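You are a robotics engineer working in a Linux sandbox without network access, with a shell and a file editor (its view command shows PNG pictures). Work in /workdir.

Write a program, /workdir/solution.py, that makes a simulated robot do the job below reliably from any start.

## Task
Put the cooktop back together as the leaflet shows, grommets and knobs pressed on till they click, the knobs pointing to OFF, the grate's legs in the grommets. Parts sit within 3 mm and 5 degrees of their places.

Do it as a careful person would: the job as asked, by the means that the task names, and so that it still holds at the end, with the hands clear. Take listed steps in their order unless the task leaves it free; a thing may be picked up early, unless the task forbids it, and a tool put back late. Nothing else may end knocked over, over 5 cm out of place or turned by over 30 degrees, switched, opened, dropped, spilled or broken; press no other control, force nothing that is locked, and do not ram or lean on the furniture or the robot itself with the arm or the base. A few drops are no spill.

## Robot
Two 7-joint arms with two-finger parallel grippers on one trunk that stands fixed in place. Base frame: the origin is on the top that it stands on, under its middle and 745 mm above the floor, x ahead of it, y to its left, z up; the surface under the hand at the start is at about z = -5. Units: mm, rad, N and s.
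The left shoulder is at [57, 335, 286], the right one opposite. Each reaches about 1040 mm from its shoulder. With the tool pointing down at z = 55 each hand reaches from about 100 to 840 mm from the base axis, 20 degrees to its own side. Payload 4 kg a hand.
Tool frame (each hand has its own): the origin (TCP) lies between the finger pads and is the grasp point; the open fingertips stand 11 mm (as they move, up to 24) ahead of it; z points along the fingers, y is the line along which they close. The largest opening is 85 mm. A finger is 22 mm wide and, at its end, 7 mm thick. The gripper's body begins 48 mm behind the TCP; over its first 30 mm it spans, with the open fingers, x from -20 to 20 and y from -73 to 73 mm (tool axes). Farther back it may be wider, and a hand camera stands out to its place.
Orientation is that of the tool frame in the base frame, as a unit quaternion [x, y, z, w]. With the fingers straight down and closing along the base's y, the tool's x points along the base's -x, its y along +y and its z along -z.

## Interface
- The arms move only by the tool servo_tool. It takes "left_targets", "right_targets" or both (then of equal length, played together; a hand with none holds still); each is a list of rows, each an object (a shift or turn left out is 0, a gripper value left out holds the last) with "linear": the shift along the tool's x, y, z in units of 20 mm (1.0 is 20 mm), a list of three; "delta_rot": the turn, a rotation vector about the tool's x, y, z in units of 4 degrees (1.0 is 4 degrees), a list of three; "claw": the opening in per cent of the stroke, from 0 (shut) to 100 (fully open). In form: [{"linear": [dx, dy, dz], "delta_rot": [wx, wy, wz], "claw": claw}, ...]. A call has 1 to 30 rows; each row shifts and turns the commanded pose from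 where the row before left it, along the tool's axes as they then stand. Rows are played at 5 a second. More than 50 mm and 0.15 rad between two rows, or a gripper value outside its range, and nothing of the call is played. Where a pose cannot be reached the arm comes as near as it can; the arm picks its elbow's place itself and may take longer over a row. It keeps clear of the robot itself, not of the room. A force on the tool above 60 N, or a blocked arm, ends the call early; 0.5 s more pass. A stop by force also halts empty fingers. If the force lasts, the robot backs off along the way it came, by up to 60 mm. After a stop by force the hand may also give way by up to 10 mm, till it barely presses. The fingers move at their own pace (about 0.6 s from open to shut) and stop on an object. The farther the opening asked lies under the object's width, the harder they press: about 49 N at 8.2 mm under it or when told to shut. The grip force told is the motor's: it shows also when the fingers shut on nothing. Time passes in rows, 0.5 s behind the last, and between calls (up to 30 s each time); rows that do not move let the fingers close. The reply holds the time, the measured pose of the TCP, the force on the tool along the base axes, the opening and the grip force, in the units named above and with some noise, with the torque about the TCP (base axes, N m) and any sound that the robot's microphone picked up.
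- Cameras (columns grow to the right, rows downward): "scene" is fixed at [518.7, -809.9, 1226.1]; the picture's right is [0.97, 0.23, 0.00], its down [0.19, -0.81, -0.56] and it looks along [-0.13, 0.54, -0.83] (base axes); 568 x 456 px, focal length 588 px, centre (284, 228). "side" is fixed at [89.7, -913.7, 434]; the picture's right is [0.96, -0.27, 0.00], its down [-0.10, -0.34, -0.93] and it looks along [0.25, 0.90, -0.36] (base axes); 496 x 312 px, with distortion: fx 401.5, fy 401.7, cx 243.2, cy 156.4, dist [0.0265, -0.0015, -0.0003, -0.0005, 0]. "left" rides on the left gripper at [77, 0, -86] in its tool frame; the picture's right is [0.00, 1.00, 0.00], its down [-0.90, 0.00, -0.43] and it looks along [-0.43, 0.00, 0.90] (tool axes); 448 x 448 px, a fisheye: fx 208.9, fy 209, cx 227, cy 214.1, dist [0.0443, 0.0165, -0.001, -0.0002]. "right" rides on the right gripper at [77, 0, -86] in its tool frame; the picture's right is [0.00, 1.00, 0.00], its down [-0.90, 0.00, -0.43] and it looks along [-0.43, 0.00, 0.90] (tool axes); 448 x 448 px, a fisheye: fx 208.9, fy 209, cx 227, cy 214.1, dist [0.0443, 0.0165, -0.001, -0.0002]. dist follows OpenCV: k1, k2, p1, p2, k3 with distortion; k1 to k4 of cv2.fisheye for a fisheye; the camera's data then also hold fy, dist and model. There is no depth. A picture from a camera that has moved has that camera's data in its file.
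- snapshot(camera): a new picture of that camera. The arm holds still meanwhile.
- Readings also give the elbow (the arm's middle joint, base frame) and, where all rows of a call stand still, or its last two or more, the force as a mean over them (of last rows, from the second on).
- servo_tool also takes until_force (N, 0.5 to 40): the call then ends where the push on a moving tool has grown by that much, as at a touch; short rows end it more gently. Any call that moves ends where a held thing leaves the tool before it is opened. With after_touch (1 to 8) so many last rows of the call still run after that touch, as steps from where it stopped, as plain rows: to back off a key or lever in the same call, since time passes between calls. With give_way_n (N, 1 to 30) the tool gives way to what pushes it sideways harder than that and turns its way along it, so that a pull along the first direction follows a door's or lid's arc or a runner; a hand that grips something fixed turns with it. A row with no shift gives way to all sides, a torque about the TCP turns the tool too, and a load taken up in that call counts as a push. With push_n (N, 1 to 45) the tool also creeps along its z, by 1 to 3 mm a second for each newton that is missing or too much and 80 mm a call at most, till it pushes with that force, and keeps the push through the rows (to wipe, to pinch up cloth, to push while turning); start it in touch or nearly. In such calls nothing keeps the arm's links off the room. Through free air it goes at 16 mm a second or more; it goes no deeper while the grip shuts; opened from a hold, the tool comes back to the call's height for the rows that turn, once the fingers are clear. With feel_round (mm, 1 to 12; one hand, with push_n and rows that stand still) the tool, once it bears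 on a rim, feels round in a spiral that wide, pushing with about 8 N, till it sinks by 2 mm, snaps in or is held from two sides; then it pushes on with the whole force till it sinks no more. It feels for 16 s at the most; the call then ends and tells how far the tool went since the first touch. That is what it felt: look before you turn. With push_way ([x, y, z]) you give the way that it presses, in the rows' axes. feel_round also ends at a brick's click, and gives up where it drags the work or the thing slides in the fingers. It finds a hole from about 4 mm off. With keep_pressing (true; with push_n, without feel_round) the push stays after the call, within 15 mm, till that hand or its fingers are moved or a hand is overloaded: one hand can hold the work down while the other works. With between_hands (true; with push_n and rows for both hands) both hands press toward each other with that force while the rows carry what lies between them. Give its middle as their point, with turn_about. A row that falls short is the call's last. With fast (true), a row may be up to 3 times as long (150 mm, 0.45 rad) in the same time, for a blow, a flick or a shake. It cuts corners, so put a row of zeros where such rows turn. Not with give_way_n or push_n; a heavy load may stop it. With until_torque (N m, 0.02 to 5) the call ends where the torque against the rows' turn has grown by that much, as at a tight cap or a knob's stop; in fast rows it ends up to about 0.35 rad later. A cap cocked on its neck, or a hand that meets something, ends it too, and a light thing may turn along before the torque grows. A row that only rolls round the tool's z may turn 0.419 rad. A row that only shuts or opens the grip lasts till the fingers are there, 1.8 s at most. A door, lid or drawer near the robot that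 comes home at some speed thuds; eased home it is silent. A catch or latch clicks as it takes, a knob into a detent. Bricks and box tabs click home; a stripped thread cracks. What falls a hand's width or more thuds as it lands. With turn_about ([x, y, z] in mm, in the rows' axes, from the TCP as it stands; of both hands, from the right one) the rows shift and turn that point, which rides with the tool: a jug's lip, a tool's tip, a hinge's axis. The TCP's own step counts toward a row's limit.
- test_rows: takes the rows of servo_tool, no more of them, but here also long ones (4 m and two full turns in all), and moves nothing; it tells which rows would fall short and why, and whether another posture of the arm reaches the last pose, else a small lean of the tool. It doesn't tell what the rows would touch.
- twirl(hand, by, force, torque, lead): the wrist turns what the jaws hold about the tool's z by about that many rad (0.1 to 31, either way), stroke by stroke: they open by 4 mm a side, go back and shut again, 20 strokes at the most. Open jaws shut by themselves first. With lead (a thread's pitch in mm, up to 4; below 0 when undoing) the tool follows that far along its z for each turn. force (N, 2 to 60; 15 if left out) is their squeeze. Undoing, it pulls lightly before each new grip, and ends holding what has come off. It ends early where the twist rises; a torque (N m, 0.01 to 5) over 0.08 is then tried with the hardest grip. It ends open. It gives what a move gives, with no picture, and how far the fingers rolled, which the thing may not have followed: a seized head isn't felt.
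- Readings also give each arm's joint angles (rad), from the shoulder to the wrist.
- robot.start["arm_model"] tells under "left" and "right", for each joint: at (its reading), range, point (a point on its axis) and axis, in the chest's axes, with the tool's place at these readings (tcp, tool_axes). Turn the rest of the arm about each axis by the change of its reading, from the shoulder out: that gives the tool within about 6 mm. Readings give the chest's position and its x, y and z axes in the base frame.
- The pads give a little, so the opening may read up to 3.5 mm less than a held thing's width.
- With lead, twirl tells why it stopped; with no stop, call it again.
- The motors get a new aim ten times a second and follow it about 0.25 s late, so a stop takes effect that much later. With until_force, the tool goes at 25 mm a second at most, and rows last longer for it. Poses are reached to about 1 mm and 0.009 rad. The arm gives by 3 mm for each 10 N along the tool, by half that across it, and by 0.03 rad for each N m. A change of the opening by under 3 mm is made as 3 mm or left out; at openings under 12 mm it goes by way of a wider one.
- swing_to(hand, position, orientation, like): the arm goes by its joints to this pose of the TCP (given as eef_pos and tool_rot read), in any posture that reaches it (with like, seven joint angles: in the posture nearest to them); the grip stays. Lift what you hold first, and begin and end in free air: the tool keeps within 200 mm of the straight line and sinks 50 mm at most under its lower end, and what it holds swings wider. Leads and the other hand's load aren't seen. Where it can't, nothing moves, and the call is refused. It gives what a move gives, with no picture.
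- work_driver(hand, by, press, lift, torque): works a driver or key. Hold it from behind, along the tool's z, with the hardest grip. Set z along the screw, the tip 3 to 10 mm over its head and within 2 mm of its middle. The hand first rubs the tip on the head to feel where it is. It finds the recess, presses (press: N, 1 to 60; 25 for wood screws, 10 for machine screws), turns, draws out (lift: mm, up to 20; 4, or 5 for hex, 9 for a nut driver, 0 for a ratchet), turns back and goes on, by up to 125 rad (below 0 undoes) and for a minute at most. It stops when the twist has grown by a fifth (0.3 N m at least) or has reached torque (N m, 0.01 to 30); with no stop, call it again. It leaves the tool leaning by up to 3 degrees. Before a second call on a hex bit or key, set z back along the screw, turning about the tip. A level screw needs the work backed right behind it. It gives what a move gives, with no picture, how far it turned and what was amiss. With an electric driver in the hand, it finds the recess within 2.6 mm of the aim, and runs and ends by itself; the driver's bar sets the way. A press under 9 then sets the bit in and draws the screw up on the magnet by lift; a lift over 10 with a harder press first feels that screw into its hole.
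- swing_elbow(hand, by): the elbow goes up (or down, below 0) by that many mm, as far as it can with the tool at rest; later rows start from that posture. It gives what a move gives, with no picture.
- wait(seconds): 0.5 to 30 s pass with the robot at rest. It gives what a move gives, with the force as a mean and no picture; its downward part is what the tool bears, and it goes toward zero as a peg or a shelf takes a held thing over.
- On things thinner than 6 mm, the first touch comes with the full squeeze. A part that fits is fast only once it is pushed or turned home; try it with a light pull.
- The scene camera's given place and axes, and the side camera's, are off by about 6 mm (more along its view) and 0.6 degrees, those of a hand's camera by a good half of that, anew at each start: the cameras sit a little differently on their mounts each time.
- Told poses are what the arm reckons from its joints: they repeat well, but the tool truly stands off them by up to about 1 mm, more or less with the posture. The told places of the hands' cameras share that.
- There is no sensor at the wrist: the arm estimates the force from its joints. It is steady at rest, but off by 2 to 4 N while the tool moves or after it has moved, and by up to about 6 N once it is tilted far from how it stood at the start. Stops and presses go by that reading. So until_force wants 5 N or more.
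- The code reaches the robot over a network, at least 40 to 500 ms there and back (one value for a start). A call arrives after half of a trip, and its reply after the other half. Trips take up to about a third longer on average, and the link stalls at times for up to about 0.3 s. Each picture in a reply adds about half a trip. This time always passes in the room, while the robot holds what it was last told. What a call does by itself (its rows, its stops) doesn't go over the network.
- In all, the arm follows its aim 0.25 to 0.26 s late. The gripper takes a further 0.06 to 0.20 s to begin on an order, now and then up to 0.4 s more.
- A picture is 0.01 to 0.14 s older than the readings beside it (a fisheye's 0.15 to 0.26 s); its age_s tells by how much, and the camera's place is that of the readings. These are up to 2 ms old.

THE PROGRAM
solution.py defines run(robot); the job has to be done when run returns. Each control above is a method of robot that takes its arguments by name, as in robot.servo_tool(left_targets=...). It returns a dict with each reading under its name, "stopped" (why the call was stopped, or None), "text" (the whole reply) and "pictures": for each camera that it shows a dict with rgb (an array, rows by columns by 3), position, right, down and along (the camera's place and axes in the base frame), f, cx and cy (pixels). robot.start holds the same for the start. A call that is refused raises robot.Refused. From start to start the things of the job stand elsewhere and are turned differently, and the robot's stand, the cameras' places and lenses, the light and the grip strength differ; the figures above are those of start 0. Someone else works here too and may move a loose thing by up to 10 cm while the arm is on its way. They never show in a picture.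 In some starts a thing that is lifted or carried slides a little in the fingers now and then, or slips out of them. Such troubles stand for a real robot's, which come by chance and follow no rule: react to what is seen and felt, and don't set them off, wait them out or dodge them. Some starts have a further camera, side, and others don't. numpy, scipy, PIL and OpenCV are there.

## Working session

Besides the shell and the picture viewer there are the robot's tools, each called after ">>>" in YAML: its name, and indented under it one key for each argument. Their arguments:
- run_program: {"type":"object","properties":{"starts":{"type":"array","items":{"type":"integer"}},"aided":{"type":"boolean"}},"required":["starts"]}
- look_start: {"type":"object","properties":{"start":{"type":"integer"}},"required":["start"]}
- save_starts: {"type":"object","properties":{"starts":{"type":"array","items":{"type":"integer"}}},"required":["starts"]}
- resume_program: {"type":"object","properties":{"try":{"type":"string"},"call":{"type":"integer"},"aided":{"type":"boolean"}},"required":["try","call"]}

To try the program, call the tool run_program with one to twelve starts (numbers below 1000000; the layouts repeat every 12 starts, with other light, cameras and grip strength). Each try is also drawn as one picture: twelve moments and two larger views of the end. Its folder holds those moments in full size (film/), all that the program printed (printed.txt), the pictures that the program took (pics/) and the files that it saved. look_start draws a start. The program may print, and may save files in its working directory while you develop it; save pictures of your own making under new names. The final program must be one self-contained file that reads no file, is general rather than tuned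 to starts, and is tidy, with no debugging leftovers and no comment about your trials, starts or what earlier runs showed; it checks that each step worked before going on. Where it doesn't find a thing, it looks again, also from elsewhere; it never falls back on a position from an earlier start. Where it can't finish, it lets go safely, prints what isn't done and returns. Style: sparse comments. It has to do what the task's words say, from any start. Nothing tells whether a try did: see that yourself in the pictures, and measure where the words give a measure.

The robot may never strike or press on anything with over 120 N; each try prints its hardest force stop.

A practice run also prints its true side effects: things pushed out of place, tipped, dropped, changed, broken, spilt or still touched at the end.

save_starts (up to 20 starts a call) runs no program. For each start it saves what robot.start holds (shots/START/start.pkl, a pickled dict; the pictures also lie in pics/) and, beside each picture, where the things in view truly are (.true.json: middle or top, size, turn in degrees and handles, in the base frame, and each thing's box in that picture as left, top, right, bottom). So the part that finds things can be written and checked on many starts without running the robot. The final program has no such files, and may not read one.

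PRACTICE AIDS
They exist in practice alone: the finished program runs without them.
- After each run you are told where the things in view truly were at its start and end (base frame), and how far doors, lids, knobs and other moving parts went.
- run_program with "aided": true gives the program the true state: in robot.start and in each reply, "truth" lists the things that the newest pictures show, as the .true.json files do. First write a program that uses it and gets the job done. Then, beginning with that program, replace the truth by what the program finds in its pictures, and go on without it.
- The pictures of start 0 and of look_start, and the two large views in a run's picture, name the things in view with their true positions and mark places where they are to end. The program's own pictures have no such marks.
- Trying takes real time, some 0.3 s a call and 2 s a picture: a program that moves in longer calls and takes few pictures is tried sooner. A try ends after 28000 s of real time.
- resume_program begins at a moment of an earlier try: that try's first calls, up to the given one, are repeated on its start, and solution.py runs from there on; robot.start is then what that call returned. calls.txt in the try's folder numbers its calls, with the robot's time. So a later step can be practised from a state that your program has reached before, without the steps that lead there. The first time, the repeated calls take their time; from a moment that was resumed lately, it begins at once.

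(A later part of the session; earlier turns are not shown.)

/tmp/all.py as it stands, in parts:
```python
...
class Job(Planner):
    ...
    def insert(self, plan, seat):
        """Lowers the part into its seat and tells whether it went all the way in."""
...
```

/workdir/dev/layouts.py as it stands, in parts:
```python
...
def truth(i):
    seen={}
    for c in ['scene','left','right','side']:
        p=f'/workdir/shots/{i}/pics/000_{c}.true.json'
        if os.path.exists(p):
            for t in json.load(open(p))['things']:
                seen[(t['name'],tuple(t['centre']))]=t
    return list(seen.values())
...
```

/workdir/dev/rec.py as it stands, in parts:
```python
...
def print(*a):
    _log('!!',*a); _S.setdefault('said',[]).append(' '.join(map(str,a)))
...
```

>>> run_program:
  starts: [96,97,98,99,100,101]

```text
start 96: the program ran to its end; ended at 1086 s after 600 calls; force stops 0; side effects: none; picture: runs/028_start96/film.png
truly, at the start (base frame, mm): cooktop middle [307.0, 27.0, 20.0], turned -86.0 degrees; drip ring middle [237.0, -352.0, 1.0], turned 156.0 degrees; large burner crown middle [67.0, -76.0, 4.0], turned -172.0 degrees; large burner cap middle [381.0, -230.0, -2.0], turned -146.0 degrees; drip ring middle [406.0, -376.0, 1.0], turned -52.0 degrees; small burner crown middle [122.0, -221.0, 4.0], turned -73.0 degrees; small burner cap middle [624.0, -294.0, -2.0], turned 116.0 degrees; pan grate middle [379.0, 490.0, 14.0], turned -78.0 degrees; gas knob middle [223.0, 297.0, 5.0], turned 19.0 degrees; gas knob middle [133.0, 247.0, 5.0], turned 17.0 degrees; grate grommet middle [139.0, 135.0, 0.0], turned 159.0 degrees; grate grommet middle [136.0, 347.0, 0.0], turned 87.0 degrees; grate grommet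 middle [443.0, 232.0, 0.0], turned -64.0 degrees; grate grommet middle [541.0, 250.0, 0.0], turned 63.0 degrees; leaflet middle [609.0, -22.0, 124.0], turned -87.0 degrees; grommet block middle [397.0, 271.0, -2.0], turned -86.0 degrees
truly, at the end (base frame, mm): cooktop middle [307.0, 27.0, 20.0], turned -86.0 degrees; drip ring middle [338.0, -56.0, 37.0], turned -126.0 degrees; large burner crown middle [327.0, 114.0, 48.0], turned -63.0 degrees; large burner cap middle [328.0, 114.0, 62.0], turned -127.0 degrees; drip ring middle [327.0, 114.0, 37.0], turned 56.0 degrees; small burner crown middle [338.0, -56.0, 48.0], turned -85.0 degrees; small burner cap middle [338.0, -56.0, 62.0], turned -166.0 degrees; pan grate middle [333.0, 29.0, 61.0], turned -86.0 degrees; gas knob middle [214.0, 107.0, 51.0], turned -86.0 degrees; gas knob middle [225.0, -63.0, 51.0], turned -87.0 degrees; grate grommet middle [269.0, -130.0, 38.0], turned 74.0 degrees; grate grommet middle [250.0, 179.0, 38.0], turned 22.0 degrees; grate grommet middle [414.0, -121.0, 38.0], turned -95.0 degrees; grate grommet middle [395.0, 188.0, 38.0], turned 51.0 degrees
Setback with the grommet: a grommet was no longer in its place.
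Setback with the grommet: the right arm refused a swing: it found no way there; nothing moved.
Setback with the grommet: the right arm refused a swing: it found no way there; nothing moved.
The cooktop is assembled.

start 97: the program ran to its end; ended at 755 s after 501 calls; force stops 0; side effects: none; picture: runs/028_start97/film.png
truly, at the start (base frame, mm): cooktop middle [344.0, 13.0, 24.0], turned -86.0 degrees; drip ring middle [260.0, -372.0, 5.0], turned 165.0 degrees; large burner crown middle [170.0, -81.0, 8.0], turned -66.0 degrees; large burner cap middle [302.0, -224.0, 2.0], turned 3.0 degrees; drip ring middle [429.0, -269.0, 5.0], turned -113.0 degrees; small burner crown middle [528.0, -451.0, 8.0], turned -167.0 degrees; small burner cap middle [575.0, -300.0, 2.0], turned -123.0 degrees; pan grate middle [391.0, 499.0, 17.0], turned -89.0 degrees; gas knob middle [133.0, 83.0, 8.0], turned 151.0 degrees; gas knob middle [486.0, 124.0, 8.0], turned 93.0 degrees; grate grommet middle [153.0, 321.0, 4.0], turned 6.0 degrees; grate grommet middle [190.0, 98.0, 4.0], turned -41.0 degrees; grate grommet middle [457.0, 228.0, 4.0], turned 25.0 degrees; grate grommet middle [553.0, 331.0, 4.0], turned 113.0 degrees; grommet block middle [434.0, 257.0, 1.0], turned -86.0 degrees; leaflet middle [622.0, 31.0, 128.0], turned -86.0 degrees
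truly, at the end (base frame, mm): cooktop middle [344.0, 13.0, 24.0], turned -86.0 degrees; drip ring middle [374.0, -71.0, 41.0], turned -129.0 degrees; large burner crown middle [363.0, 100.0, 52.0], turned -33.0 degrees; large burner cap middle [363.0, 99.0, 66.0], turned 67.0 degrees; drip ring middle [365.0, 100.0, 41.0], turned -50.0 degrees; small burner crown middle [374.0, -70.0, 52.0], turned -118.0 degrees; small burner cap middle [373.0, -70.0, 66.0], turned -90.0 degrees; pan grate middle [369.0, 15.0, 65.0], turned -86.0 degrees; gas knob middle [251.0, 93.0, 54.0], turned -86.0 degrees; gas knob middle [261.0, -77.0, 54.0], turned -86.0 degrees; grate grommet middle [306.0, -144.0, 42.0], turned 56.0 degrees; grate grommet middle [432.0, 174.0, 42.0], turned 34.0 degrees; grate grommet middle [287.0, 165.0, 42.0], turned 10.0 degrees; grate grommet middle [451.0, -135.0, 42.0], turned 74.0 degrees
Setback with the drip ring: a drip ring was no longer in its place.
The cooktop is assembled.

start 98: the program ran to its end; ended at 733 s after 455 calls; force stops 0; side effects: none; picture: runs/028_start98/film.png
truly, at the start (base frame, mm): cooktop middle [284.0, 86.0, 22.0], turned -178.0 degrees; drip ring middle [300.0, -299.0, 3.0], turned 106.0 degrees; large burner crown middle [136.0, -162.0, 6.0], turned -76.0 degrees; large burner cap middle [221.0, -117.0, 0.0], turned -101.0 degrees; drip ring middle [472.0, -330.0, 3.0], turned 143.0 degrees; small burner crown middle [455.0, -102.0, 6.0], turned -113.0 degrees; small burner cap middle [496.0, -186.0, 0.0], turned -44.0 degrees; pan grate middle [245.0, 528.0, 16.0], turned -17.0 degrees; gas knob middle [214.0, 339.0, 7.0], turned 106.0 degrees; gas knob middle [264.0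, 250.0, 7.0], turned -14.0 degrees; grate grommet middle [141.0, 249.0, 2.0], turned -81.0 degrees; grate grommet middle [389.0, 295.0, 2.0], turned 8.0 degrees; grate grommet middle [505.0, 456.0, 2.0], turned 88.0 degrees; grate grommet middle [507.0, 411.0, 2.0], turned 69.0 degrees; grommet block middle [420.0, 355.0, 0.0], turned -89.0 degrees; leaflet middle [610.0, 117.0, 126.0], turned -89.0 degrees
truly, at the end (base frame, mm): cooktop middle [284.0, 86.0, 22.0], turned -178.0 degrees; drip ring middle [200.0, 58.0, 39.0], turned -178.0 degrees; large burner crown middle [370.0, 64.0, 50.0], turned -134.0 degrees; large burner cap middle [370.0, 65.0, 64.0], turned -99.0 degrees; drip ring middle [370.0, 64.0, 39.0], turned -156.0 degrees; small burner crown middle [200.0, 59.0, 50.0], turned -67.0 degrees; small burner cap middle [201.0, 59.0, 64.0], turned 2.0 degrees; pan grate middle [286.0, 61.0, 63.0], turned -178.0 degrees; gas knob middle [197.0, 172.0, 53.0], turned -178.0 degrees; gas knob middle [367.0, 177.0, 53.0], turned -178.0 degrees; grate grommet middle [128.0, 129.0, 41.0], turned -18.0 degrees; grate grommet middle [442.0, -6.0, 41.0], turned -35.0 degrees; grate grommet middle [438.0, 139.0, 41.0], turned 44.0 degrees; grate grommet middle [133.0, -16.0, 41.0], turned -50.0 degrees
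The cooktop is assembled.

start 99: the program ran to its end; ended at 4119 s after 1411 calls; force stops 0; side effects: none; picture: runs/028_start99/film.png
truly, at the start (base frame, mm): cooktop middle [352.0, -381.0, 29.0], turned -96.0 degrees; drip ring middle [169.0, -783.0, 10.0], turned 121.0 degrees; large burner crown middle [158.0, -524.0, 13.0], turned -16.0 degrees; large burner cap middle [462.0, -679.0, 7.0], turned -36.0 degrees; drip ring middle [507.0, -826.0, 10.0], turned 138.0 degrees; small burner crown middle [624.0, -638.0, 13.0], turned 31.0 degrees; small burner cap middle [360.0, -639.0, 7.0], turned -10.0 degrees; pan grate middle [259.0, 33.0, 22.0], turned 167.0 degrees; gas knob middle [178.0, -403.0, 13.0], turned -5.0 degrees; gas knob middle [492.0, -56.0, 13.0], turned -168.0 degrees; grate grommet middle [169.0, -159.0, 9.0], turned 34.0 degrees; grate grommet middle [151.0, -202.0, 9.0], turned 24.0 degrees; grate grommet middle [609.0, -48.0, 9.0], turned 87.0 degrees; grate grommet middle [550.0, -67.0, 9.0], turned -175.0 degrees; grommet block middle [435.0, -135.0, 6.0], turned -89.0 degrees; leaflet middle [619.0, -377.0, 132.0], turned -91.0 degrees
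truly, at the end (base frame, mm): cooktop middle [352.0, -381.0, 29.0], turned -96.0 degrees; drip ring middle [169.0, -783.0, 10.0], turned 121.0 degrees; large burner crown middle [158.0, -524.0, 13.0], turned -16.0 degrees; large burner cap middle [462.0, -679.0, 7.0], turned -36.0 degrees; drip ring middle [507.0, -826.0, 10.0], turned 138.0 degrees; small burner crown middle [624.0, -638.0, 13.0], turned 31.0 degrees; small burner cap middle [360.0, -639.0, 7.0], turned -10.0 degrees; pan grate middle [259.0, 33.0, 22.0], turned 167.0 degrees; gas knob middle [178.0, -403.0, 13.0], turned -5.0 degrees; gas knob middle [492.0, -56.0, 13.0], turned -168.0 degrees; grate grommet middle [322.0, -222.0, 47.0], turned -18.0 degrees; grate grommet middle [288.0, -530.0, 47.0], turned 19.0 degrees; grate grommet middle [432.0, -546.0, 47.0], turned 15.0 degrees; grate grommet middle [466.0, -238.0, 47.0], turned 164.0 degrees
Setback with the drip ring: it did not lie as expected.
Setback with the drip ring: the fingers did not close on it.
Setback with the drip ring: the fingers did not close on it.
Stopped: no drip ring was found. Not mounted: drip ring, drip ring, large crown, small crown, large cap, small cap, grate, knob, knob.

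start 100: the program ran to its end; ended at 777 s after 464 calls; force stops 0; side effects: none; picture: runs/028_start100/film.png
truly, at the start (base frame, mm): cooktop middle [344.0, 133.0, 28.0], turned -100.0 degrees; drip ring middle [137.0, -165.0, 9.0], turned -92.0 degrees; large burner crown middle [257.0, -231.0, 12.0], turned 122.0 degrees; large burner cap middle [114.0, 45.0, 6.0], turned 35.0 degrees; drip ring middle [477.0, -300.0, 9.0], turned 42.0 degrees; small burner crown middle [572.0, -161.0, 12.0], turned 165.0 degrees; small burner cap middle [280.0, -105.0, 6.0], turned 54.0 degrees; pan grate middle [537.0, 625.0, 21.0], turned -148.0 degrees; gas knob middle [134.0, 183.0, 12.0], turned -37.0 degrees; gas knob middle [266.0, 428.0, 12.0], turned 127.0 degrees; grate grommet middle [499.0, 355.0, 8.0], turned 58.0 degrees; grate grommet middle [312.0, 541.0, 8.0], turned -41.0 degrees; grate grommet middle [607.0, 417.0, 8.0], turned -142.0 degrees; grate grommet middle [395.0, 352.0, 8.0], turned 97.0 degrees; grommet block middle [470.0, 400.0, 5.0], turned -95.0 degrees; leaflet middle [640.0, 139.0, 131.0], turned -95.0 degrees
truly, at the end (base frame, mm): cooktop middle [343.0, 133.0, 28.0], turned -100.0 degrees; drip ring middle [384.0, 211.0, 45.0], turned -28.0 degrees; large burner crown middle [384.0, 212.0, 56.0], turned 172.0 degrees; large burner cap middle [384.0, 212.0, 70.0], turned 40.0 degrees; drip ring middle [354.0, 45.0, 45.0], turned -14.0 degrees; small burner crown middle [353.0, 45.0, 56.0], turned 125.0 degrees; small burner cap middle [352.0, 45.0, 70.0], turned 74.0 degrees; pan grate middle [368.0, 129.0, 68.0], turned 80.0 degrees; gas knob middle [272.0, 233.0, 58.0], turned -101.0 degrees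; gas knob middle [241.0, 66.0, 58.0], turned -100.0 degrees; grate grommet middle [411.0, -37.0, 46.0], turned 13.0 degrees; grate grommet middle [268.0, -11.0, 46.0], turned -143.0 degrees; grate grommet middle [325.0, 294.0, 46.0], turned -168.0 degrees; grate grommet middle [467.0, 268.0, 46.0], turned 71.0 degrees
The cooktop is assembled.

start 101: the program ran to its end; ended at 1621 s after 797 calls; force stops 0; side effects: none; picture: runs/028_start101/film.png
truly, at the start (base frame, mm): cooktop middle [311.0, 10.0, 25.0], turned -94.0 degrees; drip ring middle [203.0, -406.0, 6.0], turned -105.0 degrees; large burner crown middle [106.0, -122.0, 9.0], turned 72.0 degrees; large burner cap middle [184.0, -280.0, 3.0], turned 114.0 degrees; drip ring middle [397.0, -292.0, 6.0], turned 95.0 degrees; small burner crown middle [391.0, -414.0, 9.0], turned 92.0 degrees; small burner cap middle [528.0, -304.0, 3.0], turned -1.0 degrees; pan grate middle [385.0, 476.0, 18.0], turned -35.0 degrees; gas knob middle [86.0, 26.0, 9.0], turned 35.0 degrees; gas knob middle [166.0, 210.0, 9.0], turned -95.0 degrees; grate grommet middle [474.0, 226.0, 5.0], turned 180.0 degrees; grate grommet middle [99.0, 174.0, 5.0], turned 22.0 degrees; grate grommet middle [285.0, 281.0, 5.0], turned 21.0 degrees; grate grommet middle [470.0, 93.0, 5.0], turned -95.0 degrees; grommet block middle [335.0, 259.0, 2.0], turned -70.0 degrees; leaflet middle [598.0, -44.0, 128.0], turned -92.0 degrees
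truly, at the end (base frame, mm): cooktop middle [311.0, 10.0, 25.0], turned -94.0 degrees; drip ring middle [330.0, -77.0, 42.0], turned -18.0 degrees; large burner crown middle [341.0, 93.0, 53.0], turned 144.0 degrees; large burner cap middle [341.0, 93.0, 67.0], turned 50.0 degrees; drip ring middle [342.0, 93.0, 42.0], turned 121.0 degrees; small burner crown middle [330.0, -76.0, 53.0], turned 149.0 degrees; small burner cap middle [330.0, -76.0, 67.0], turned 70.0 degrees; pan grate middle [335.0, 8.0, 65.0], turned -94.0 degrees; gas knob middle [217.0, -69.0, 55.0], turned -93.0 degrees; gas knob middle [228.0, 100.0, 55.0], turned -94.0 degrees; grate grommet middle [253.0, -142.0, 43.0], turned 98.0 degrees; grate grommet middle [273.0, 168.0, 43.0], turned 16.0 degrees; grate grommet middle [418.0, 158.0, 43.0], turned -137.0 degrees; grate grommet middle [398.0, -151.0, 43.0], turned -132.0 degrees
Setback with the grommet: a grommet was no longer in its place.
Setback with the grommet: the fingers did not close on it.
Setback with the grommet: it did not stay in its seat.
Setback with the grommet: a grommet was no longer in its place.
Setback with the grommet: a grommet was no longer in its place.
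Setback with the grommet: a grommet was no longer in its place.
Setback with the grommet: it did not lie as expected.
The cooktop is assembled.
```

View /workdir/runs/028_start99/film.png

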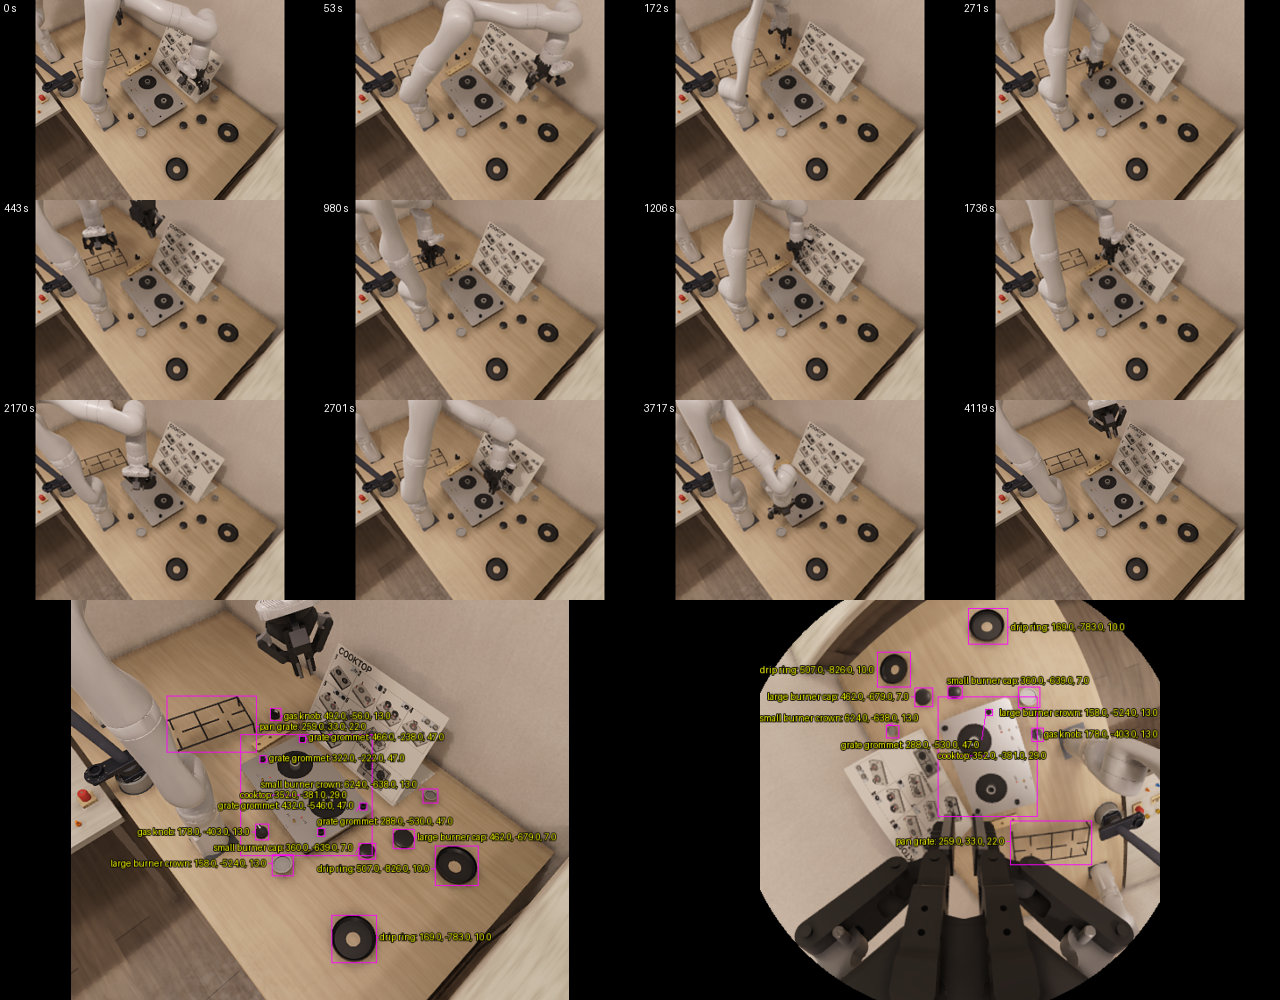

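```bash
cd /workdir && ls shots | sort -n | tr '\n' ' '; ls shots/107 shots/107/pics; ls runs/028_start99 | head; ls runs/028_start99/pics | wc -l; df -h /workdir | tail -1; cat dev/layouts.py | head -30
```

```text
0 1 2 3 4 5 6 7 8 9 10 11 12 13 17 20 23 29 35 47 59 71 83 95 107 1211 500001 500002 500003 500004 500005 500006 500007 500008 500009 500010 500011 500012 999995 999999 shots/107:
pics
start.pkl

shots/107/pics:
000_left.json
000_left.png
000_left.true.json
000_right.json
000_right.png
000_right.true.json
000_scene.json
000_scene.png
000_scene.true.json
000_side.json
000_side.png
000_side.true.json
calls.txt
film
film.png
pics
printed.txt
solution.py
808
/dev/vda        252G   17G   66G  20% /
import json,pickle,cv2,numpy as np,os
def truth(i):
    seen={}
    for c in ['scene','left','right','side']:
        p=f'/workdir/shots/{i}/pics/000_{c}.true.json'
        if os.path.exists(p):
            for t in json.load(open(p))['things']:
                seen[(t['name'],tuple(t['centre']))]=t
    return list(seen.values())
if __name__=='__main__':
    tiles=[]
    for i in range(12):
        im=np.full((330,520,3),255,np.uint8)
        P=lambda x,y:(int((900-y)/3),int((850-x)/3))
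        s=pickle.load(open(f'shots/{i}/start.pkl','rb'))
        T=truth(i)
        for t in T:
            c=t['centre'];a=np.radians(t['yaw']);u=np.array([np.cos(a),np.sin(a)]);v=np.array([-u[1],u[0]])
            col={'gas knob':(0,0,255),'grate grommet':(0,150,0)}.get(t['name'],(255,0,0) if 'crown' in t['name'] else (0,0,0))
            if t['size'][0]>150 or t['size'][1]>150:
                sx,sy=t['size'][:2]
                pts=[P(*(np.array(c[:2])+u*sx/2*p+v*sy/2*q)) for p,q in [(1,1),(1,-1),(-1,-1),(-1,1)]]
                cv2.polylines(im,[np.array(pts)],True,col)
            else: cv2.circle(im,P(*c[:2]),int(t['size'][0]/6),col,1)
        for p in [(0,0),(60,330),(60,-330)]: cv2.circle(im,P(*p),16,(150,150,150),-1)
        for h in ['left','right']: cv2.drawMarker(im,P(*s[h+'_eef_pos'][:2]),(200,0,200))
        cv2.putText(im,str(i),(5,20),0,.7,(0,0,0)); cv2.rectangle(im,(0,0),(519,329),(0,0,0))
        tiles.append(im)
        print(i,len(T),[(t['name'][:7],t['centre'],t['yaw']) for t in T if t['name'] in('cooktop','pan grate','leaflet')], {(t['name'],t['tilt'],t['foot_top_z'][0]) for t in T if t['tilt'] or t['foot_top_z'][0]!=T[0]['foot_top_z'][0]}, s['arm_model']['left']['point'][0], s['pictures']['left']['f'],s['pictures']['left']['rgb'].shape)
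    cv2.imwrite('view/layouts.png',np.vstack([np.hstack(tiles[3*k:3*k+3]) for k in range(4)]))
```

>>> save_starts:
  starts: [2000,2001,2002,2003,2004,2005,2006,2007,2008,2009,2010,2011,2012,2013,2014,2015,2016,2017,2018,2019]

```text
shots/2000: start.pkl, pics/000_scene.true.json, pics/000_right.true.json, pics/000_left.true.json, pics/000_side.true.json
shots/2001: start.pkl, pics/000_scene.true.json, pics/000_right.true.json, pics/000_left.true.json, pics/000_side.true.json
shots/2002: start.pkl, pics/000_scene.true.json, pics/000_right.true.json, pics/000_left.true.json, pics/000_side.true.json
shots/2003: start.pkl, pics/000_scene.true.json, pics/000_right.true.json, pics/000_left.true.json, pics/000_side.true.json
shots/2004: start.pkl, pics/000_scene.true.json, pics/000_right.true.json, pics/000_left.true.json, pics/000_side.true.json
shots/2005: start.pkl, pics/000_scene.true.json, pics/000_right.true.json, pics/000_left.true.json, pics/000_side.true.json
shots/2006: start.pkl, pics/000_scene.true.json, pics/000_right.true.json, pics/000_left.true.json, pics/000_side.true.json
shots/2007: start.pkl, pics/000_scene.true.json, pics/000_right.true.json, pics/000_left.true.json, pics/000_side.true.json
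shots/2008: start.pkl, pics/000_scene.true.json, pics/000_right.true.json, pics/000_left.true.json, pics/000_side.true.json
shots/2009: start.pkl, pics/000_scene.true.json, pics/000_right.true.json, pics/000_left.true.json, pics/000_side.true.json
shots/2010: start.pkl, pics/000_scene.true.json, pics/000_right.true.json, pics/000_left.true.json, pics/000_side.true.json
shots/2011: start.pkl, pics/000_scene.true.json, pics/000_right.true.json, pics/000_left.true.json, pics/000_side.true.json
shots/2012: start.pkl, pics/000_scene.true.json, pics/000_right.true.json, pics/000_left.true.json, pics/000_side.true.json
shots/2013: start.pkl, pics/000_scene.true.json, pics/000_right.true.json, pics/000_left.true.json, pics/000_side.true.json
shots/2014: start.pkl, pics/000_scene.true.json, pics/000_right.true.json, pics/000_left.true.json, pics/000_side.true.json
shots/2015: start.pkl, pics/000_scene.true.json, pics/000_right.true.json, pics/000_left.true.json, pics/000_side.true.json
shots/2016: start.pkl, pics/000_scene.true.json, pics/000_right.true.json, pics/000_left.true.json, pics/000_side.true.json
shots/2017: start.pkl, pics/000_scene.true.json, pics/000_right.true.json, pics/000_left.true.json, pics/000_side.true.json
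shots/2018: start.pkl, pics/000_scene.true.json, pics/000_right.true.json, pics/000_left.true.json, pics/000_side.true.json
shots/2019: start.pkl, pics/000_scene.true.json, pics/000_right.true.json, pics/000_left.true.json, pics/000_side.true.json
```

>>> save_starts:
  starts: [2020,2021,2022,2023,2024,2025,2026,2027,2028,2029,2030,2031,2032,2033,2034,2035,2036,2037,2038,2039]

```text
shots/2020: start.pkl, pics/000_scene.true.json, pics/000_right.true.json, pics/000_left.true.json, pics/000_side.true.json
shots/2021: start.pkl, pics/000_scene.true.json, pics/000_right.true.json, pics/000_left.true.json, pics/000_side.true.json
shots/2022: start.pkl, pics/000_scene.true.json, pics/000_right.true.json, pics/000_left.true.json, pics/000_side.true.json
shots/2023: start.pkl, pics/000_scene.true.json, pics/000_right.true.json, pics/000_left.true.json, pics/000_side.true.json
shots/2024: start.pkl, pics/000_scene.true.json, pics/000_right.true.json, pics/000_left.true.json, pics/000_side.true.json
shots/2025: start.pkl, pics/000_scene.true.json, pics/000_right.true.json, pics/000_left.true.json, pics/000_side.true.json
shots/2026: start.pkl, pics/000_scene.true.json, pics/000_right.true.json, pics/000_left.true.json, pics/000_side.true.json
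shots/2027: start.pkl, pics/000_scene.true.json, pics/000_right.true.json, pics/000_left.true.json, pics/000_side.true.json
shots/2028: start.pkl, pics/000_scene.true.json, pics/000_right.true.json, pics/000_left.true.json, pics/000_side.true.json
shots/2029: start.pkl, pics/000_scene.true.json, pics/000_right.true.json, pics/000_left.true.json, pics/000_side.true.json
shots/2030: start.pkl, pics/000_scene.true.json, pics/000_right.true.json, pics/000_left.true.json, pics/000_side.true.json
shots/2031: start.pkl, pics/000_scene.true.json, pics/000_right.true.json, pics/000_left.true.json, pics/000_side.true.json
shots/2032: start.pkl, pics/000_scene.true.json, pics/000_right.true.json, pics/000_left.true.json, pics/000_side.true.json
shots/2033: start.pkl, pics/000_scene.true.json, pics/000_right.true.json, pics/000_left.true.json, pics/000_side.true.json
shots/2034: start.pkl, pics/000_scene.true.json, pics/000_right.true.json, pics/000_left.true.json, pics/000_side.true.json
shots/2035: start.pkl, pics/000_scene.true.json, pics/000_right.true.json, pics/000_left.true.json, pics/000_side.true.json
shots/2036: start.pkl, pics/000_scene.true.json, pics/000_right.true.json, pics/000_left.true.json, pics/000_side.true.json
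shots/2037: start.pkl, pics/000_scene.true.json, pics/000_right.true.json, pics/000_left.true.json, pics/000_side.true.json
shots/2038: start.pkl, pics/000_scene.true.json, pics/000_right.true.json, pics/000_left.true.json, pics/000_side.true.json
shots/2039: start.pkl, pics/000_scene.true.json, pics/000_right.true.json, pics/000_left.true.json, pics/000_side.true.json
```

>>> save_starts:
  starts: [2040,2041,2042,2043,2044,2045,2046,2047,2048,2049,2050,2051,2052,2053,2054,2055,2056,2057,2058,2059]

```text
shots/2040: start.pkl, pics/000_scene.true.json, pics/000_right.true.json, pics/000_left.true.json, pics/000_side.true.json
shots/2041: start.pkl, pics/000_scene.true.json, pics/000_right.true.json, pics/000_left.true.json, pics/000_side.true.json
shots/2042: start.pkl, pics/000_scene.true.json, pics/000_right.true.json, pics/000_left.true.json, pics/000_side.true.json
shots/2043: start.pkl, pics/000_scene.true.json, pics/000_right.true.json, pics/000_left.true.json, pics/000_side.true.json
shots/2044: start.pkl, pics/000_scene.true.json, pics/000_right.true.json, pics/000_left.true.json, pics/000_side.true.json
shots/2045: start.pkl, pics/000_scene.true.json, pics/000_right.true.json, pics/000_left.true.json, pics/000_side.true.json
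shots/2046: start.pkl, pics/000_scene.true.json, pics/000_right.true.json, pics/000_left.true.json, pics/000_side.true.json
shots/2047: start.pkl, pics/000_scene.true.json, pics/000_right.true.json, pics/000_left.true.json, pics/000_side.true.json
shots/2048: start.pkl, pics/000_scene.true.json, pics/000_right.true.json, pics/000_left.true.json, pics/000_side.true.json
shots/2049: start.pkl, pics/000_scene.true.json, pics/000_right.true.json, pics/000_left.true.json, pics/000_side.true.json
shots/2050: start.pkl, pics/000_scene.true.json, pics/000_right.true.json, pics/000_left.true.json, pics/000_side.true.json
shots/2051: start.pkl, pics/000_scene.true.json, pics/000_right.true.json, pics/000_left.true.json, pics/000_side.true.json
shots/2052: start.pkl, pics/000_scene.true.json, pics/000_right.true.json, pics/000_left.true.json, pics/000_side.true.json
shots/2053: start.pkl, pics/000_scene.true.json, pics/000_right.true.json, pics/000_left.true.json, pics/000_side.true.json
shots/2054: start.pkl, pics/000_scene.true.json, pics/000_right.true.json, pics/000_left.true.json, pics/000_side.true.json
shots/2055: start.pkl, pics/000_scene.true.json, pics/000_right.true.json, pics/000_left.true.json, pics/000_side.true.json
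shots/2056: start.pkl, pics/000_scene.true.json, pics/000_right.true.json, pics/000_left.true.json, pics/000_side.true.json
shots/2057: start.pkl, pics/000_scene.true.json, pics/000_right.true.json, pics/000_left.true.json, pics/000_side.true.json
shots/2058: start.pkl, pics/000_scene.true.json, pics/000_right.true.json, pics/000_left.true.json, pics/000_side.true.json
shots/2059: start.pkl, pics/000_scene.true.json, pics/000_right.true.json, pics/000_left.true.json, pics/000_side.true.json
```

>>> save_starts:
  starts: [2060,2061,2062,2063,2064,2065,2066,2067,2068,2069,2070,2071,2072,2073,2074,2075,2076,99,93,33]

```text
shots/2060: start.pkl, pics/000_scene.true.json, pics/000_right.true.json, pics/000_left.true.json, pics/000_side.true.json
shots/2061: start.pkl, pics/000_scene.true.json, pics/000_right.true.json, pics/000_left.true.json, pics/000_side.true.json
shots/2062: start.pkl, pics/000_scene.true.json, pics/000_right.true.json, pics/000_left.true.json, pics/000_side.true.json
shots/2063: start.pkl, pics/000_scene.true.json, pics/000_right.true.json, pics/000_left.true.json, pics/000_side.true.json
shots/2064: start.pkl, pics/000_scene.true.json, pics/000_right.true.json, pics/000_left.true.json, pics/000_side.true.json
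shots/2065: start.pkl, pics/000_scene.true.json, pics/000_right.true.json, pics/000_left.true.json, pics/000_side.true.json
shots/2066: start.pkl, pics/000_scene.true.json, pics/000_right.true.json, pics/000_left.true.json, pics/000_side.true.json
shots/2067: start.pkl, pics/000_scene.true.json, pics/000_right.true.json, pics/000_left.true.json, pics/000_side.true.json
shots/2068: start.pkl, pics/000_scene.true.json, pics/000_right.true.json, pics/000_left.true.json, pics/000_side.true.json
shots/2069: start.pkl, pics/000_scene.true.json, pics/000_right.true.json, pics/000_left.true.json, pics/000_side.true.json
shots/2070: start.pkl, pics/000_scene.true.json, pics/000_right.true.json, pics/000_left.true.json, pics/000_side.true.json
shots/2071: start.pkl, pics/000_scene.true.json, pics/000_right.true.json, pics/000_left.true.json, pics/000_side.true.json
shots/2072: start.pkl, pics/000_scene.true.json, pics/000_right.true.json, pics/000_left.true.json, pics/000_side.true.json
shots/2073: start.pkl, pics/000_scene.true.json, pics/000_right.true.json, pics/000_left.true.json, pics/000_side.true.json
shots/2074: start.pkl, pics/000_scene.true.json, pics/000_right.true.json, pics/000_left.true.json, pics/000_side.true.json
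shots/2075: start.pkl, pics/000_scene.true.json, pics/000_right.true.json, pics/000_left.true.json, pics/000_side.true.json
shots/2076: start.pkl, pics/000_scene.true.json, pics/000_right.true.json, pics/000_left.true.json, pics/000_side.true.json
shots/99: start.pkl, pics/000_scene.true.json, pics/000_right.true.json, pics/000_left.true.json, pics/000_side.true.json
shots/93: start.pkl, pics/000_scene.true.json, pics/000_right.true.json, pics/000_left.true.json, pics/000_side.true.json
shots/33: start.pkl, pics/000_scene.true.json, pics/000_right.true.json, pics/000_left.true.json, pics/000_side.true.json
```

```bash
cd /workdir && cat > dev/stands.py <<'EOF'
import os,sys,pickle,numpy as np
sys.path.insert(0,'/workdir/dev')
from layouts import truth
R=[]
for i in sorted(map(int,os.listdir('/workdir/shots'))):
    T=truth(i);h=[t for t in T if t['name']=='cooktop'];P=np.array([t['centre'] for t in T if t['name'] not in('leaflet',)]) if T else np.zeros((1,3))
    R.append((int(h[0]['centre'][1]) if h else 9999,i,i%12,int(h[0]['centre'][0]) if h else 0,int(h[0]['centre'][2]) if h else 0,int(P[:,1].min()),int(P[:,1].max()),int(P[:,0].min()),int(P[:,0].max())))
R.sort()
print(len(R),[r[0] for r in R])
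for r in R:
    if not -60<r[0]<200 or not 10<r[4]<40: print(r)
A=np.array([r for r in R if -60<r[0]<200 and 10<r[4]<40]);print(A.min(0),A.max(0))
EOF
python dev/stands.py
```

```text
120 [-381, -381, -311, -311, -295, -295, -295, -38, -38, -38, -38, -38, -38, -38, -38, -38, -38, 10, 10, 10, 10, 10, 10, 10, 10, 10, 10, 13, 13, 13, 13, 13, 13, 13, 13, 13, 18, 18, 18, 18, 18, 18, 18, 18, 27, 27, 27, 27, 27, 27, 27, 27, 27, 27, 74, 74, 74, 74, 74, 74, 74, 74, 74, 74, 74, 74, 74, 74, 74, 74, 86, 86, 86, 86, 86, 86, 86, 86, 117, 117, 117, 117, 117, 117, 117, 117, 117, 124, 124, 124, 124, 124, 124, 124, 124, 124, 133, 133, 133, 133, 133, 133, 133, 133, 169, 169, 169, 169, 169, 169, 169, 169, 219, 219, 219, 219, 219, 219, 219, 219]
(-381, 99, 3, 352, 29, -826, 33, 151, 624)
(-381, 2019, 3, 352, 28, -826, 33, 151, 624)
(-311, 33, 9, 774, -141, -565, -188, 336, 1209)
(-311, 93, 9, 774, -141, -565, -188, 336, 1209)
(-295, 11, 11, 872, -141, -557, -4, 457, 1322)
(-295, 47, 11, 872, -142, -557, -3, 457, 1322)
(-295, 107, 11, 872, -141, -557, -4, 457, 1322)
(219, 3, 3, 346, 23, -226, 633, 145, 618)
(219, 2007, 3, 346, 25, -226, 633, 145, 618)
(219, 2031, 3, 346, 27, -226, 633, 145, 618)
(219, 2043, 3, 346, 22, -226, 633, 145, 618)
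(219, 2055, 3, 346, 27, -226, 633, 145, 618)
(219, 2067, 3, 346, 23, -226, 633, 145, 618)
(219, 500007, 3, 346, 25, -226, 633, 145, 618)
(219, 999999, 3, 346, 19, -226, 633, 145, 618)
[ -38    0    0  250   19 -451  437   39  507] [   169 999995     11    352     29   -239    625    136    634]
```

```bash
cd /workdir && cat src/c_vision.py; grep -n "WORK_" src/*.py; ls dev; cat dev/survey_test.py
```

```text
# ---------------------------------------------------------------- pictures

def sample(image, pixels):
    pixels = np.atleast_2d(pixels).astype(np.float32)
    flat = pixels.ndim == 2
    values = cv2.remap(image, pixels[:, None] if flat else pixels, None, cv2.INTER_CUBIC,
                       borderMode=cv2.BORDER_REPLICATE)
    return values[:, 0] if flat else values


class View:
    """A picture of a hand camera. Its mount holds the camera's shift, turn and centre errors."""

    def __init__(self, picture, mount, robot_shape):
        self.picture, self.mount, self.robot_shape = picture, mount, robot_shape
        self.told = frame_from(picture['position'], picture['down'], picture['along'])
        self.rgb = picture['rgb'].astype(np.float32)
        light = self.rgb @ np.float32([0.45, 0.4, 0.15])
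        light /= np.percentile(light[40:230, 70:380], 65) + 1
        soft = cv2.GaussianBlur(self.rgb, (0, 0), 0.7) + 12
        warmth = np.log(soft[..., 0] / soft[..., 2])
        # Each of these rises from a thing of that tone to its surroundings.
        self.tones = {'dark': light, 'bright': -light, 'grey': 2 * warmth}
        self.tones['any'] = np.dstack([light, 1.2 * warmth])

    @property
    def eye(self):
        return apply(self.told, self.mount[:3])

    def project(self, points, mount=None):
        mount = self.mount if mount is None else mount
        camera, lens = self.told @ frame(mount[:3], mount[3:6]), self.picture
        local = (points - camera[:3, 3]) @ camera[:3, :3]
        off_axis = np.hypot(local[..., 0], local[..., 1]) + 1e-9
        angle = np.arctan2(off_axis, local[..., 2])
        scale = angle * np.polyval([*lens['dist'][::-1], 1], np.minimum(angle ** 2, 3)) / off_axis
        return (local[..., :2] * scale[..., None] * (lens['f'], lens['fy'])
                + (lens['cx'], lens['cy']) + mount[6:])

    def shows(self, points, screens=Solid()):
        pixels = self.project(points)
        seen = ((pixels > 4) & (pixels < np.subtract(self.rgb.shape[1::-1], 5))).all(1)
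        seen &= unit(points - self.eye) @ self.told[:3, 2] > np.cos(1.02)
        seen[seen] = ~(self.robot_shape + screens).covers(self.eye, points[seen], in_front=True)
        return seen

    def find_edges(self, points, outward, tone, reach):
        """The edge next to each outline point: its pixel, its normal and its strength."""
        def slopes_of(image):
            profiles = sample(image, pixels[:, None] + normals[:, None] * steps[:, None])
            return cv2.GaussianBlur(np.gradient(profiles, 0.5, axis=1), (5, 1), 0.9)

        pixels = self.project(points)
        tangents = self.project(points + 0.1 * np.cross(unit(points - self.eye), outward)) - pixels
        normals = unit(tangents[:, ::-1] * (1, -1))
        steps = np.arange(-reach - 1, reach + 1.01, 0.5)
        slopes = slopes_of(self.tones[tone])
        slopes = norm(slopes, axis=2) if tone == 'any' else slopes
        rows = np.arange(len(points))
        best = (slopes * np.exp(-0.5 * (steps / reach) ** 2))[:, 1:-1].argmax(1) + 1
        before, peak, after = (slopes[rows, best + i] for i in (-1, 0, 1))
        bend = np.minimum(before - 2 * peak + after, -1e-6)
        offsets = steps[best] + np.clip((before - after) / (4 * bend), -0.5, 0.5)
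        if tone == 'dark':
            # In a shadow, a black thing differs from the wood mainly by its colour.
            peak = peak + np.clip(0.35 * slopes_of(self.tones['grey'])[rows, best], 0, np.abs(peak))
        return pixels + normals * offsets[:, None], normals, np.clip(peak / 0.04 - 0.75, 0, 1)


class Match:
    """The outline of a shape, paired with the edges near it in one view."""

    def __init__(self, view, shape, tone, pose, reach, clutter):
        eye = apply(inv(pose), view.eye)
        points, outward = shape.outline(eye, np.clip(shape.halves.max() / 12, 1.5, 8))
        placed = apply(pose, points)
        seen = view.shows(placed) & ~clutter.covers(view.eye, placed)
        if not shape.halves[:, 2].any():
            seen &= unit(apply(inv(shape.poses[0]), eye))[2] > 0.25
        self.view, self.points, self.share = view, points[seen], seen.sum() / max(len(seen), 1)
        self.pixels, self.normals, self.strength = np.zeros((0, 2)), np.zeros((0, 2)), np.zeros(0)
        if seen.any():
            self.pixels, self.normals, self.strength = view.find_edges(
                placed[seen], outward[seen] @ pose[:3, :3].T, tone, reach)
            # Blur moves an edge toward its darker side.
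            self.pixels += self.normals * {'dark': 0.4, 'bright': -0.4}.get(tone, 0)

    def errors(self, pose, mount=None):
        pixels = self.view.project(apply(pose, self.points), mount)
        return ((pixels - self.pixels) * self.normals).sum(1)


def robust_step(errors, spread, weights, scale, drift=0.0):
    """The change of parameters that cancels most errors; spread is each one's expected size."""
    now = errors(0 * spread)
    slopes = np.column_stack([(errors(step * 0.01) - now) * 100 for step in np.diag(spread)])
    change = np.zeros(len(spread))
    for width in (3 * scale, 1.5 * scale, scale, scale):
        weighted = slopes.T * weights / (1 + ((now + slopes @ change) / width) ** 2) ** 2
        change = -np.linalg.solve(weighted @ slopes + 0.5 * np.eye(len(spread)),
                                  weighted @ now + 0.5 * drift / spread)
    return change * spread


@dataclass
class Fit:
    pose: np.ndarray
    score: float             # share of the visible outline that lies on an edge
    seen: float = 0.0        # share of the outline that is visible in the best view
    seen_again: float = 0.0  # and in the second best

    @property
    def trust(self):
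        return self.score * min(1, self.seen / 0.65) * min(1, 0.5 + self.seen_again / 0.8)


FLAT = np.array([8, 8, 1e-3, 1e-6, 1e-6, 0.2])
LEVEL = np.array([8, 8, 3, 1e-6, 1e-6, 0.2])
FREE = np.array([5, 5, 4, 0.2, 0.2, 0.2])
IN_FINGERS = np.array([2, 1, 1, 0.03, 0.05, 0.03])
BARELY = np.array([2, 2, 0.05, 1e-6, 1e-6, 0.002])


def fit(layers, pose, views, freedom=FLAT, reaches=(6, 4, 2, 2), clutter=Solid(), pivot=None):
    """Moves layers of (shape, tone) until their outlines lie on the edges in the views."""
    def matched(reach):
        found = [Match(view, shape, tone, pose, reach, clutter)
                 for view in views for shape, tone in layers]
        return found, np.concatenate([m.strength for m in found])

    def moved(change):
        return pivot @ frame(change[:3], change[3:]) @ inv(pivot) @ pose

    def errors(change):
        trial = moved(change)
        return np.concatenate([m.errors(trial) for m in matches])

    if pivot is None:
        pivot = frame(apply(pose, layers[0][0].poses[:, :3, 3].mean(0)))
    for reach in reaches:
        matches, strength = matched(reach)
        pose = moved(robust_step(errors, freedom, strength, reach / 2))
    matches, strength = matched(2)
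    on_edge = strength * np.exp(-errors(np.zeros(6)) ** 2 / 1.5)
    shares = sorted((m.share for m in matches[::len(layers)]), reverse=True)
    return Fit(pose, on_edge.sum() / max(len(on_edge), 8), *shares[:2])


def calibrate(views, hob, height_doubt):
    """Corrects the mount of the views' camera on the bare cooktop and returns the cooktop's pose."""
    def moved(change):
        return hob @ frame(change[8:11], change[11] * Z)

    def errors(change):
        return np.concatenate([m.errors(moved(change), mount + change[:8])
                               for m in matches]) + change[12]

    mount = views[0].mount
    spread = np.array([3, 3, 3, 0.006, 0.006, 0.006, 1.5, 1.5, 10, 10, height_doubt, 0.1, 0.3])
    for reach in (10, 8, 5, 3, 2, 2):
        matches = [Match(view, OPENINGS, 'dark', hob, reach, Solid()) for view in views]
        strength = np.concatenate([m.strength for m in matches])
        step = robust_step(errors, spread, strength, reach / 2.5, np.r_[mount, np.zeros(5)])
        mount += step[:8]
        hob = moved(step)
    return hob


src/b_parts.py:40:WORK_MIDDLE, WORK_SIZE = (400, 130), (960, 1620)
src/d_finding.py:71:    plane = Map(views, (*WORK_MIDDLE, PLATE_HEIGHT - 5), WORK_SIZE, pitch=5)
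src/d_finding.py:195:            return Map(views, (*WORK_MIDDLE, self.level + height), WORK_SIZE,
src/d_finding.py:401:        self.adopt(self.guesses(views, self.level, WORK_MIDDLE, WORK_SIZE), views)
src/g_looking.py:47:            views += self.survey(scene.hob[1, 3] if scene.find_hob(views) else WORK_MIDDLE[1])
base0.py
calib_test.py
cam.py
case_test.py
cases.pkl
cases.py
collect.py
ev.sh
exp1.py
faults.py
kin0.py
layouts.py
lg.sh
off.py
plan_test.py
rec.py
rim.py
seat.py
seats.pkl
seats.py
slides.py
stands.py
stats.py
sub.py
survey_test.py
t.py
t10.py
t11.py
t12.py
t13.py
t14.py
t2.py
t3.py
t4.py
t5.py
t6.py
t7.py
t8.py
t9.py
truths.txt
well.py
x_left.npy
x_right.npy
from off import *
import off
def one(r):
    n=int(r.split('start')[1]);arms,V,hob=calibrated(r);T=[t for k,v in V.items() if k<75 for t in v.truth];out=[r]
    N=int([l for l in open(f'/workdir/runs/{r}/log.txt') if ' explored ' in l][0].split()[0])
    def note(w,**k):
        if w=='candidate':
            p=k['part'];t=min((t for t in T if NAMES.get(t['name']) is p.kind),key=lambda t:norm(p.middle-t['centre']));d=norm(p.middle-t['centre'])
            if k['taken']: out.append(f"{p.kind.name[0]+p.kind.name[-2:]}{k['score']*100:.0f}"+(f" ERR {d:.1f} tilt {tilt_of(p.pose)/DEG:.0f}/{t['tilt']}" if d>2.5 or abs(tilt_of(p.pose)/DEG-t['tilt'])>5 else ''))
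            elif k['score']>.5 and d>6: out.append(f"[{p.kind.name}{k['score']*100:.0f}]")
    off.note=note;V=[v for k,v in V.items() if k<=N];t0=time.time()
    sc=Scene(TRUNK+union(a.column() for a in arms.values()));sc.hob=hob;sc.find_furniture(V);sc.find_on_table(V)
    return ' '.join(out)+f" {[k.name for k in sc.missing()]} {time.time()-t0:.0f}s"
if __name__=='__main__':
    from multiprocessing import Pool
    R=[f.split('/')[-1] for a in sys.argv[1:] for f in sorted(glob.glob(f'/workdir/runs/{a}*'))]
    print('\n'.join(Pool(2).map(one,R,1)))
```

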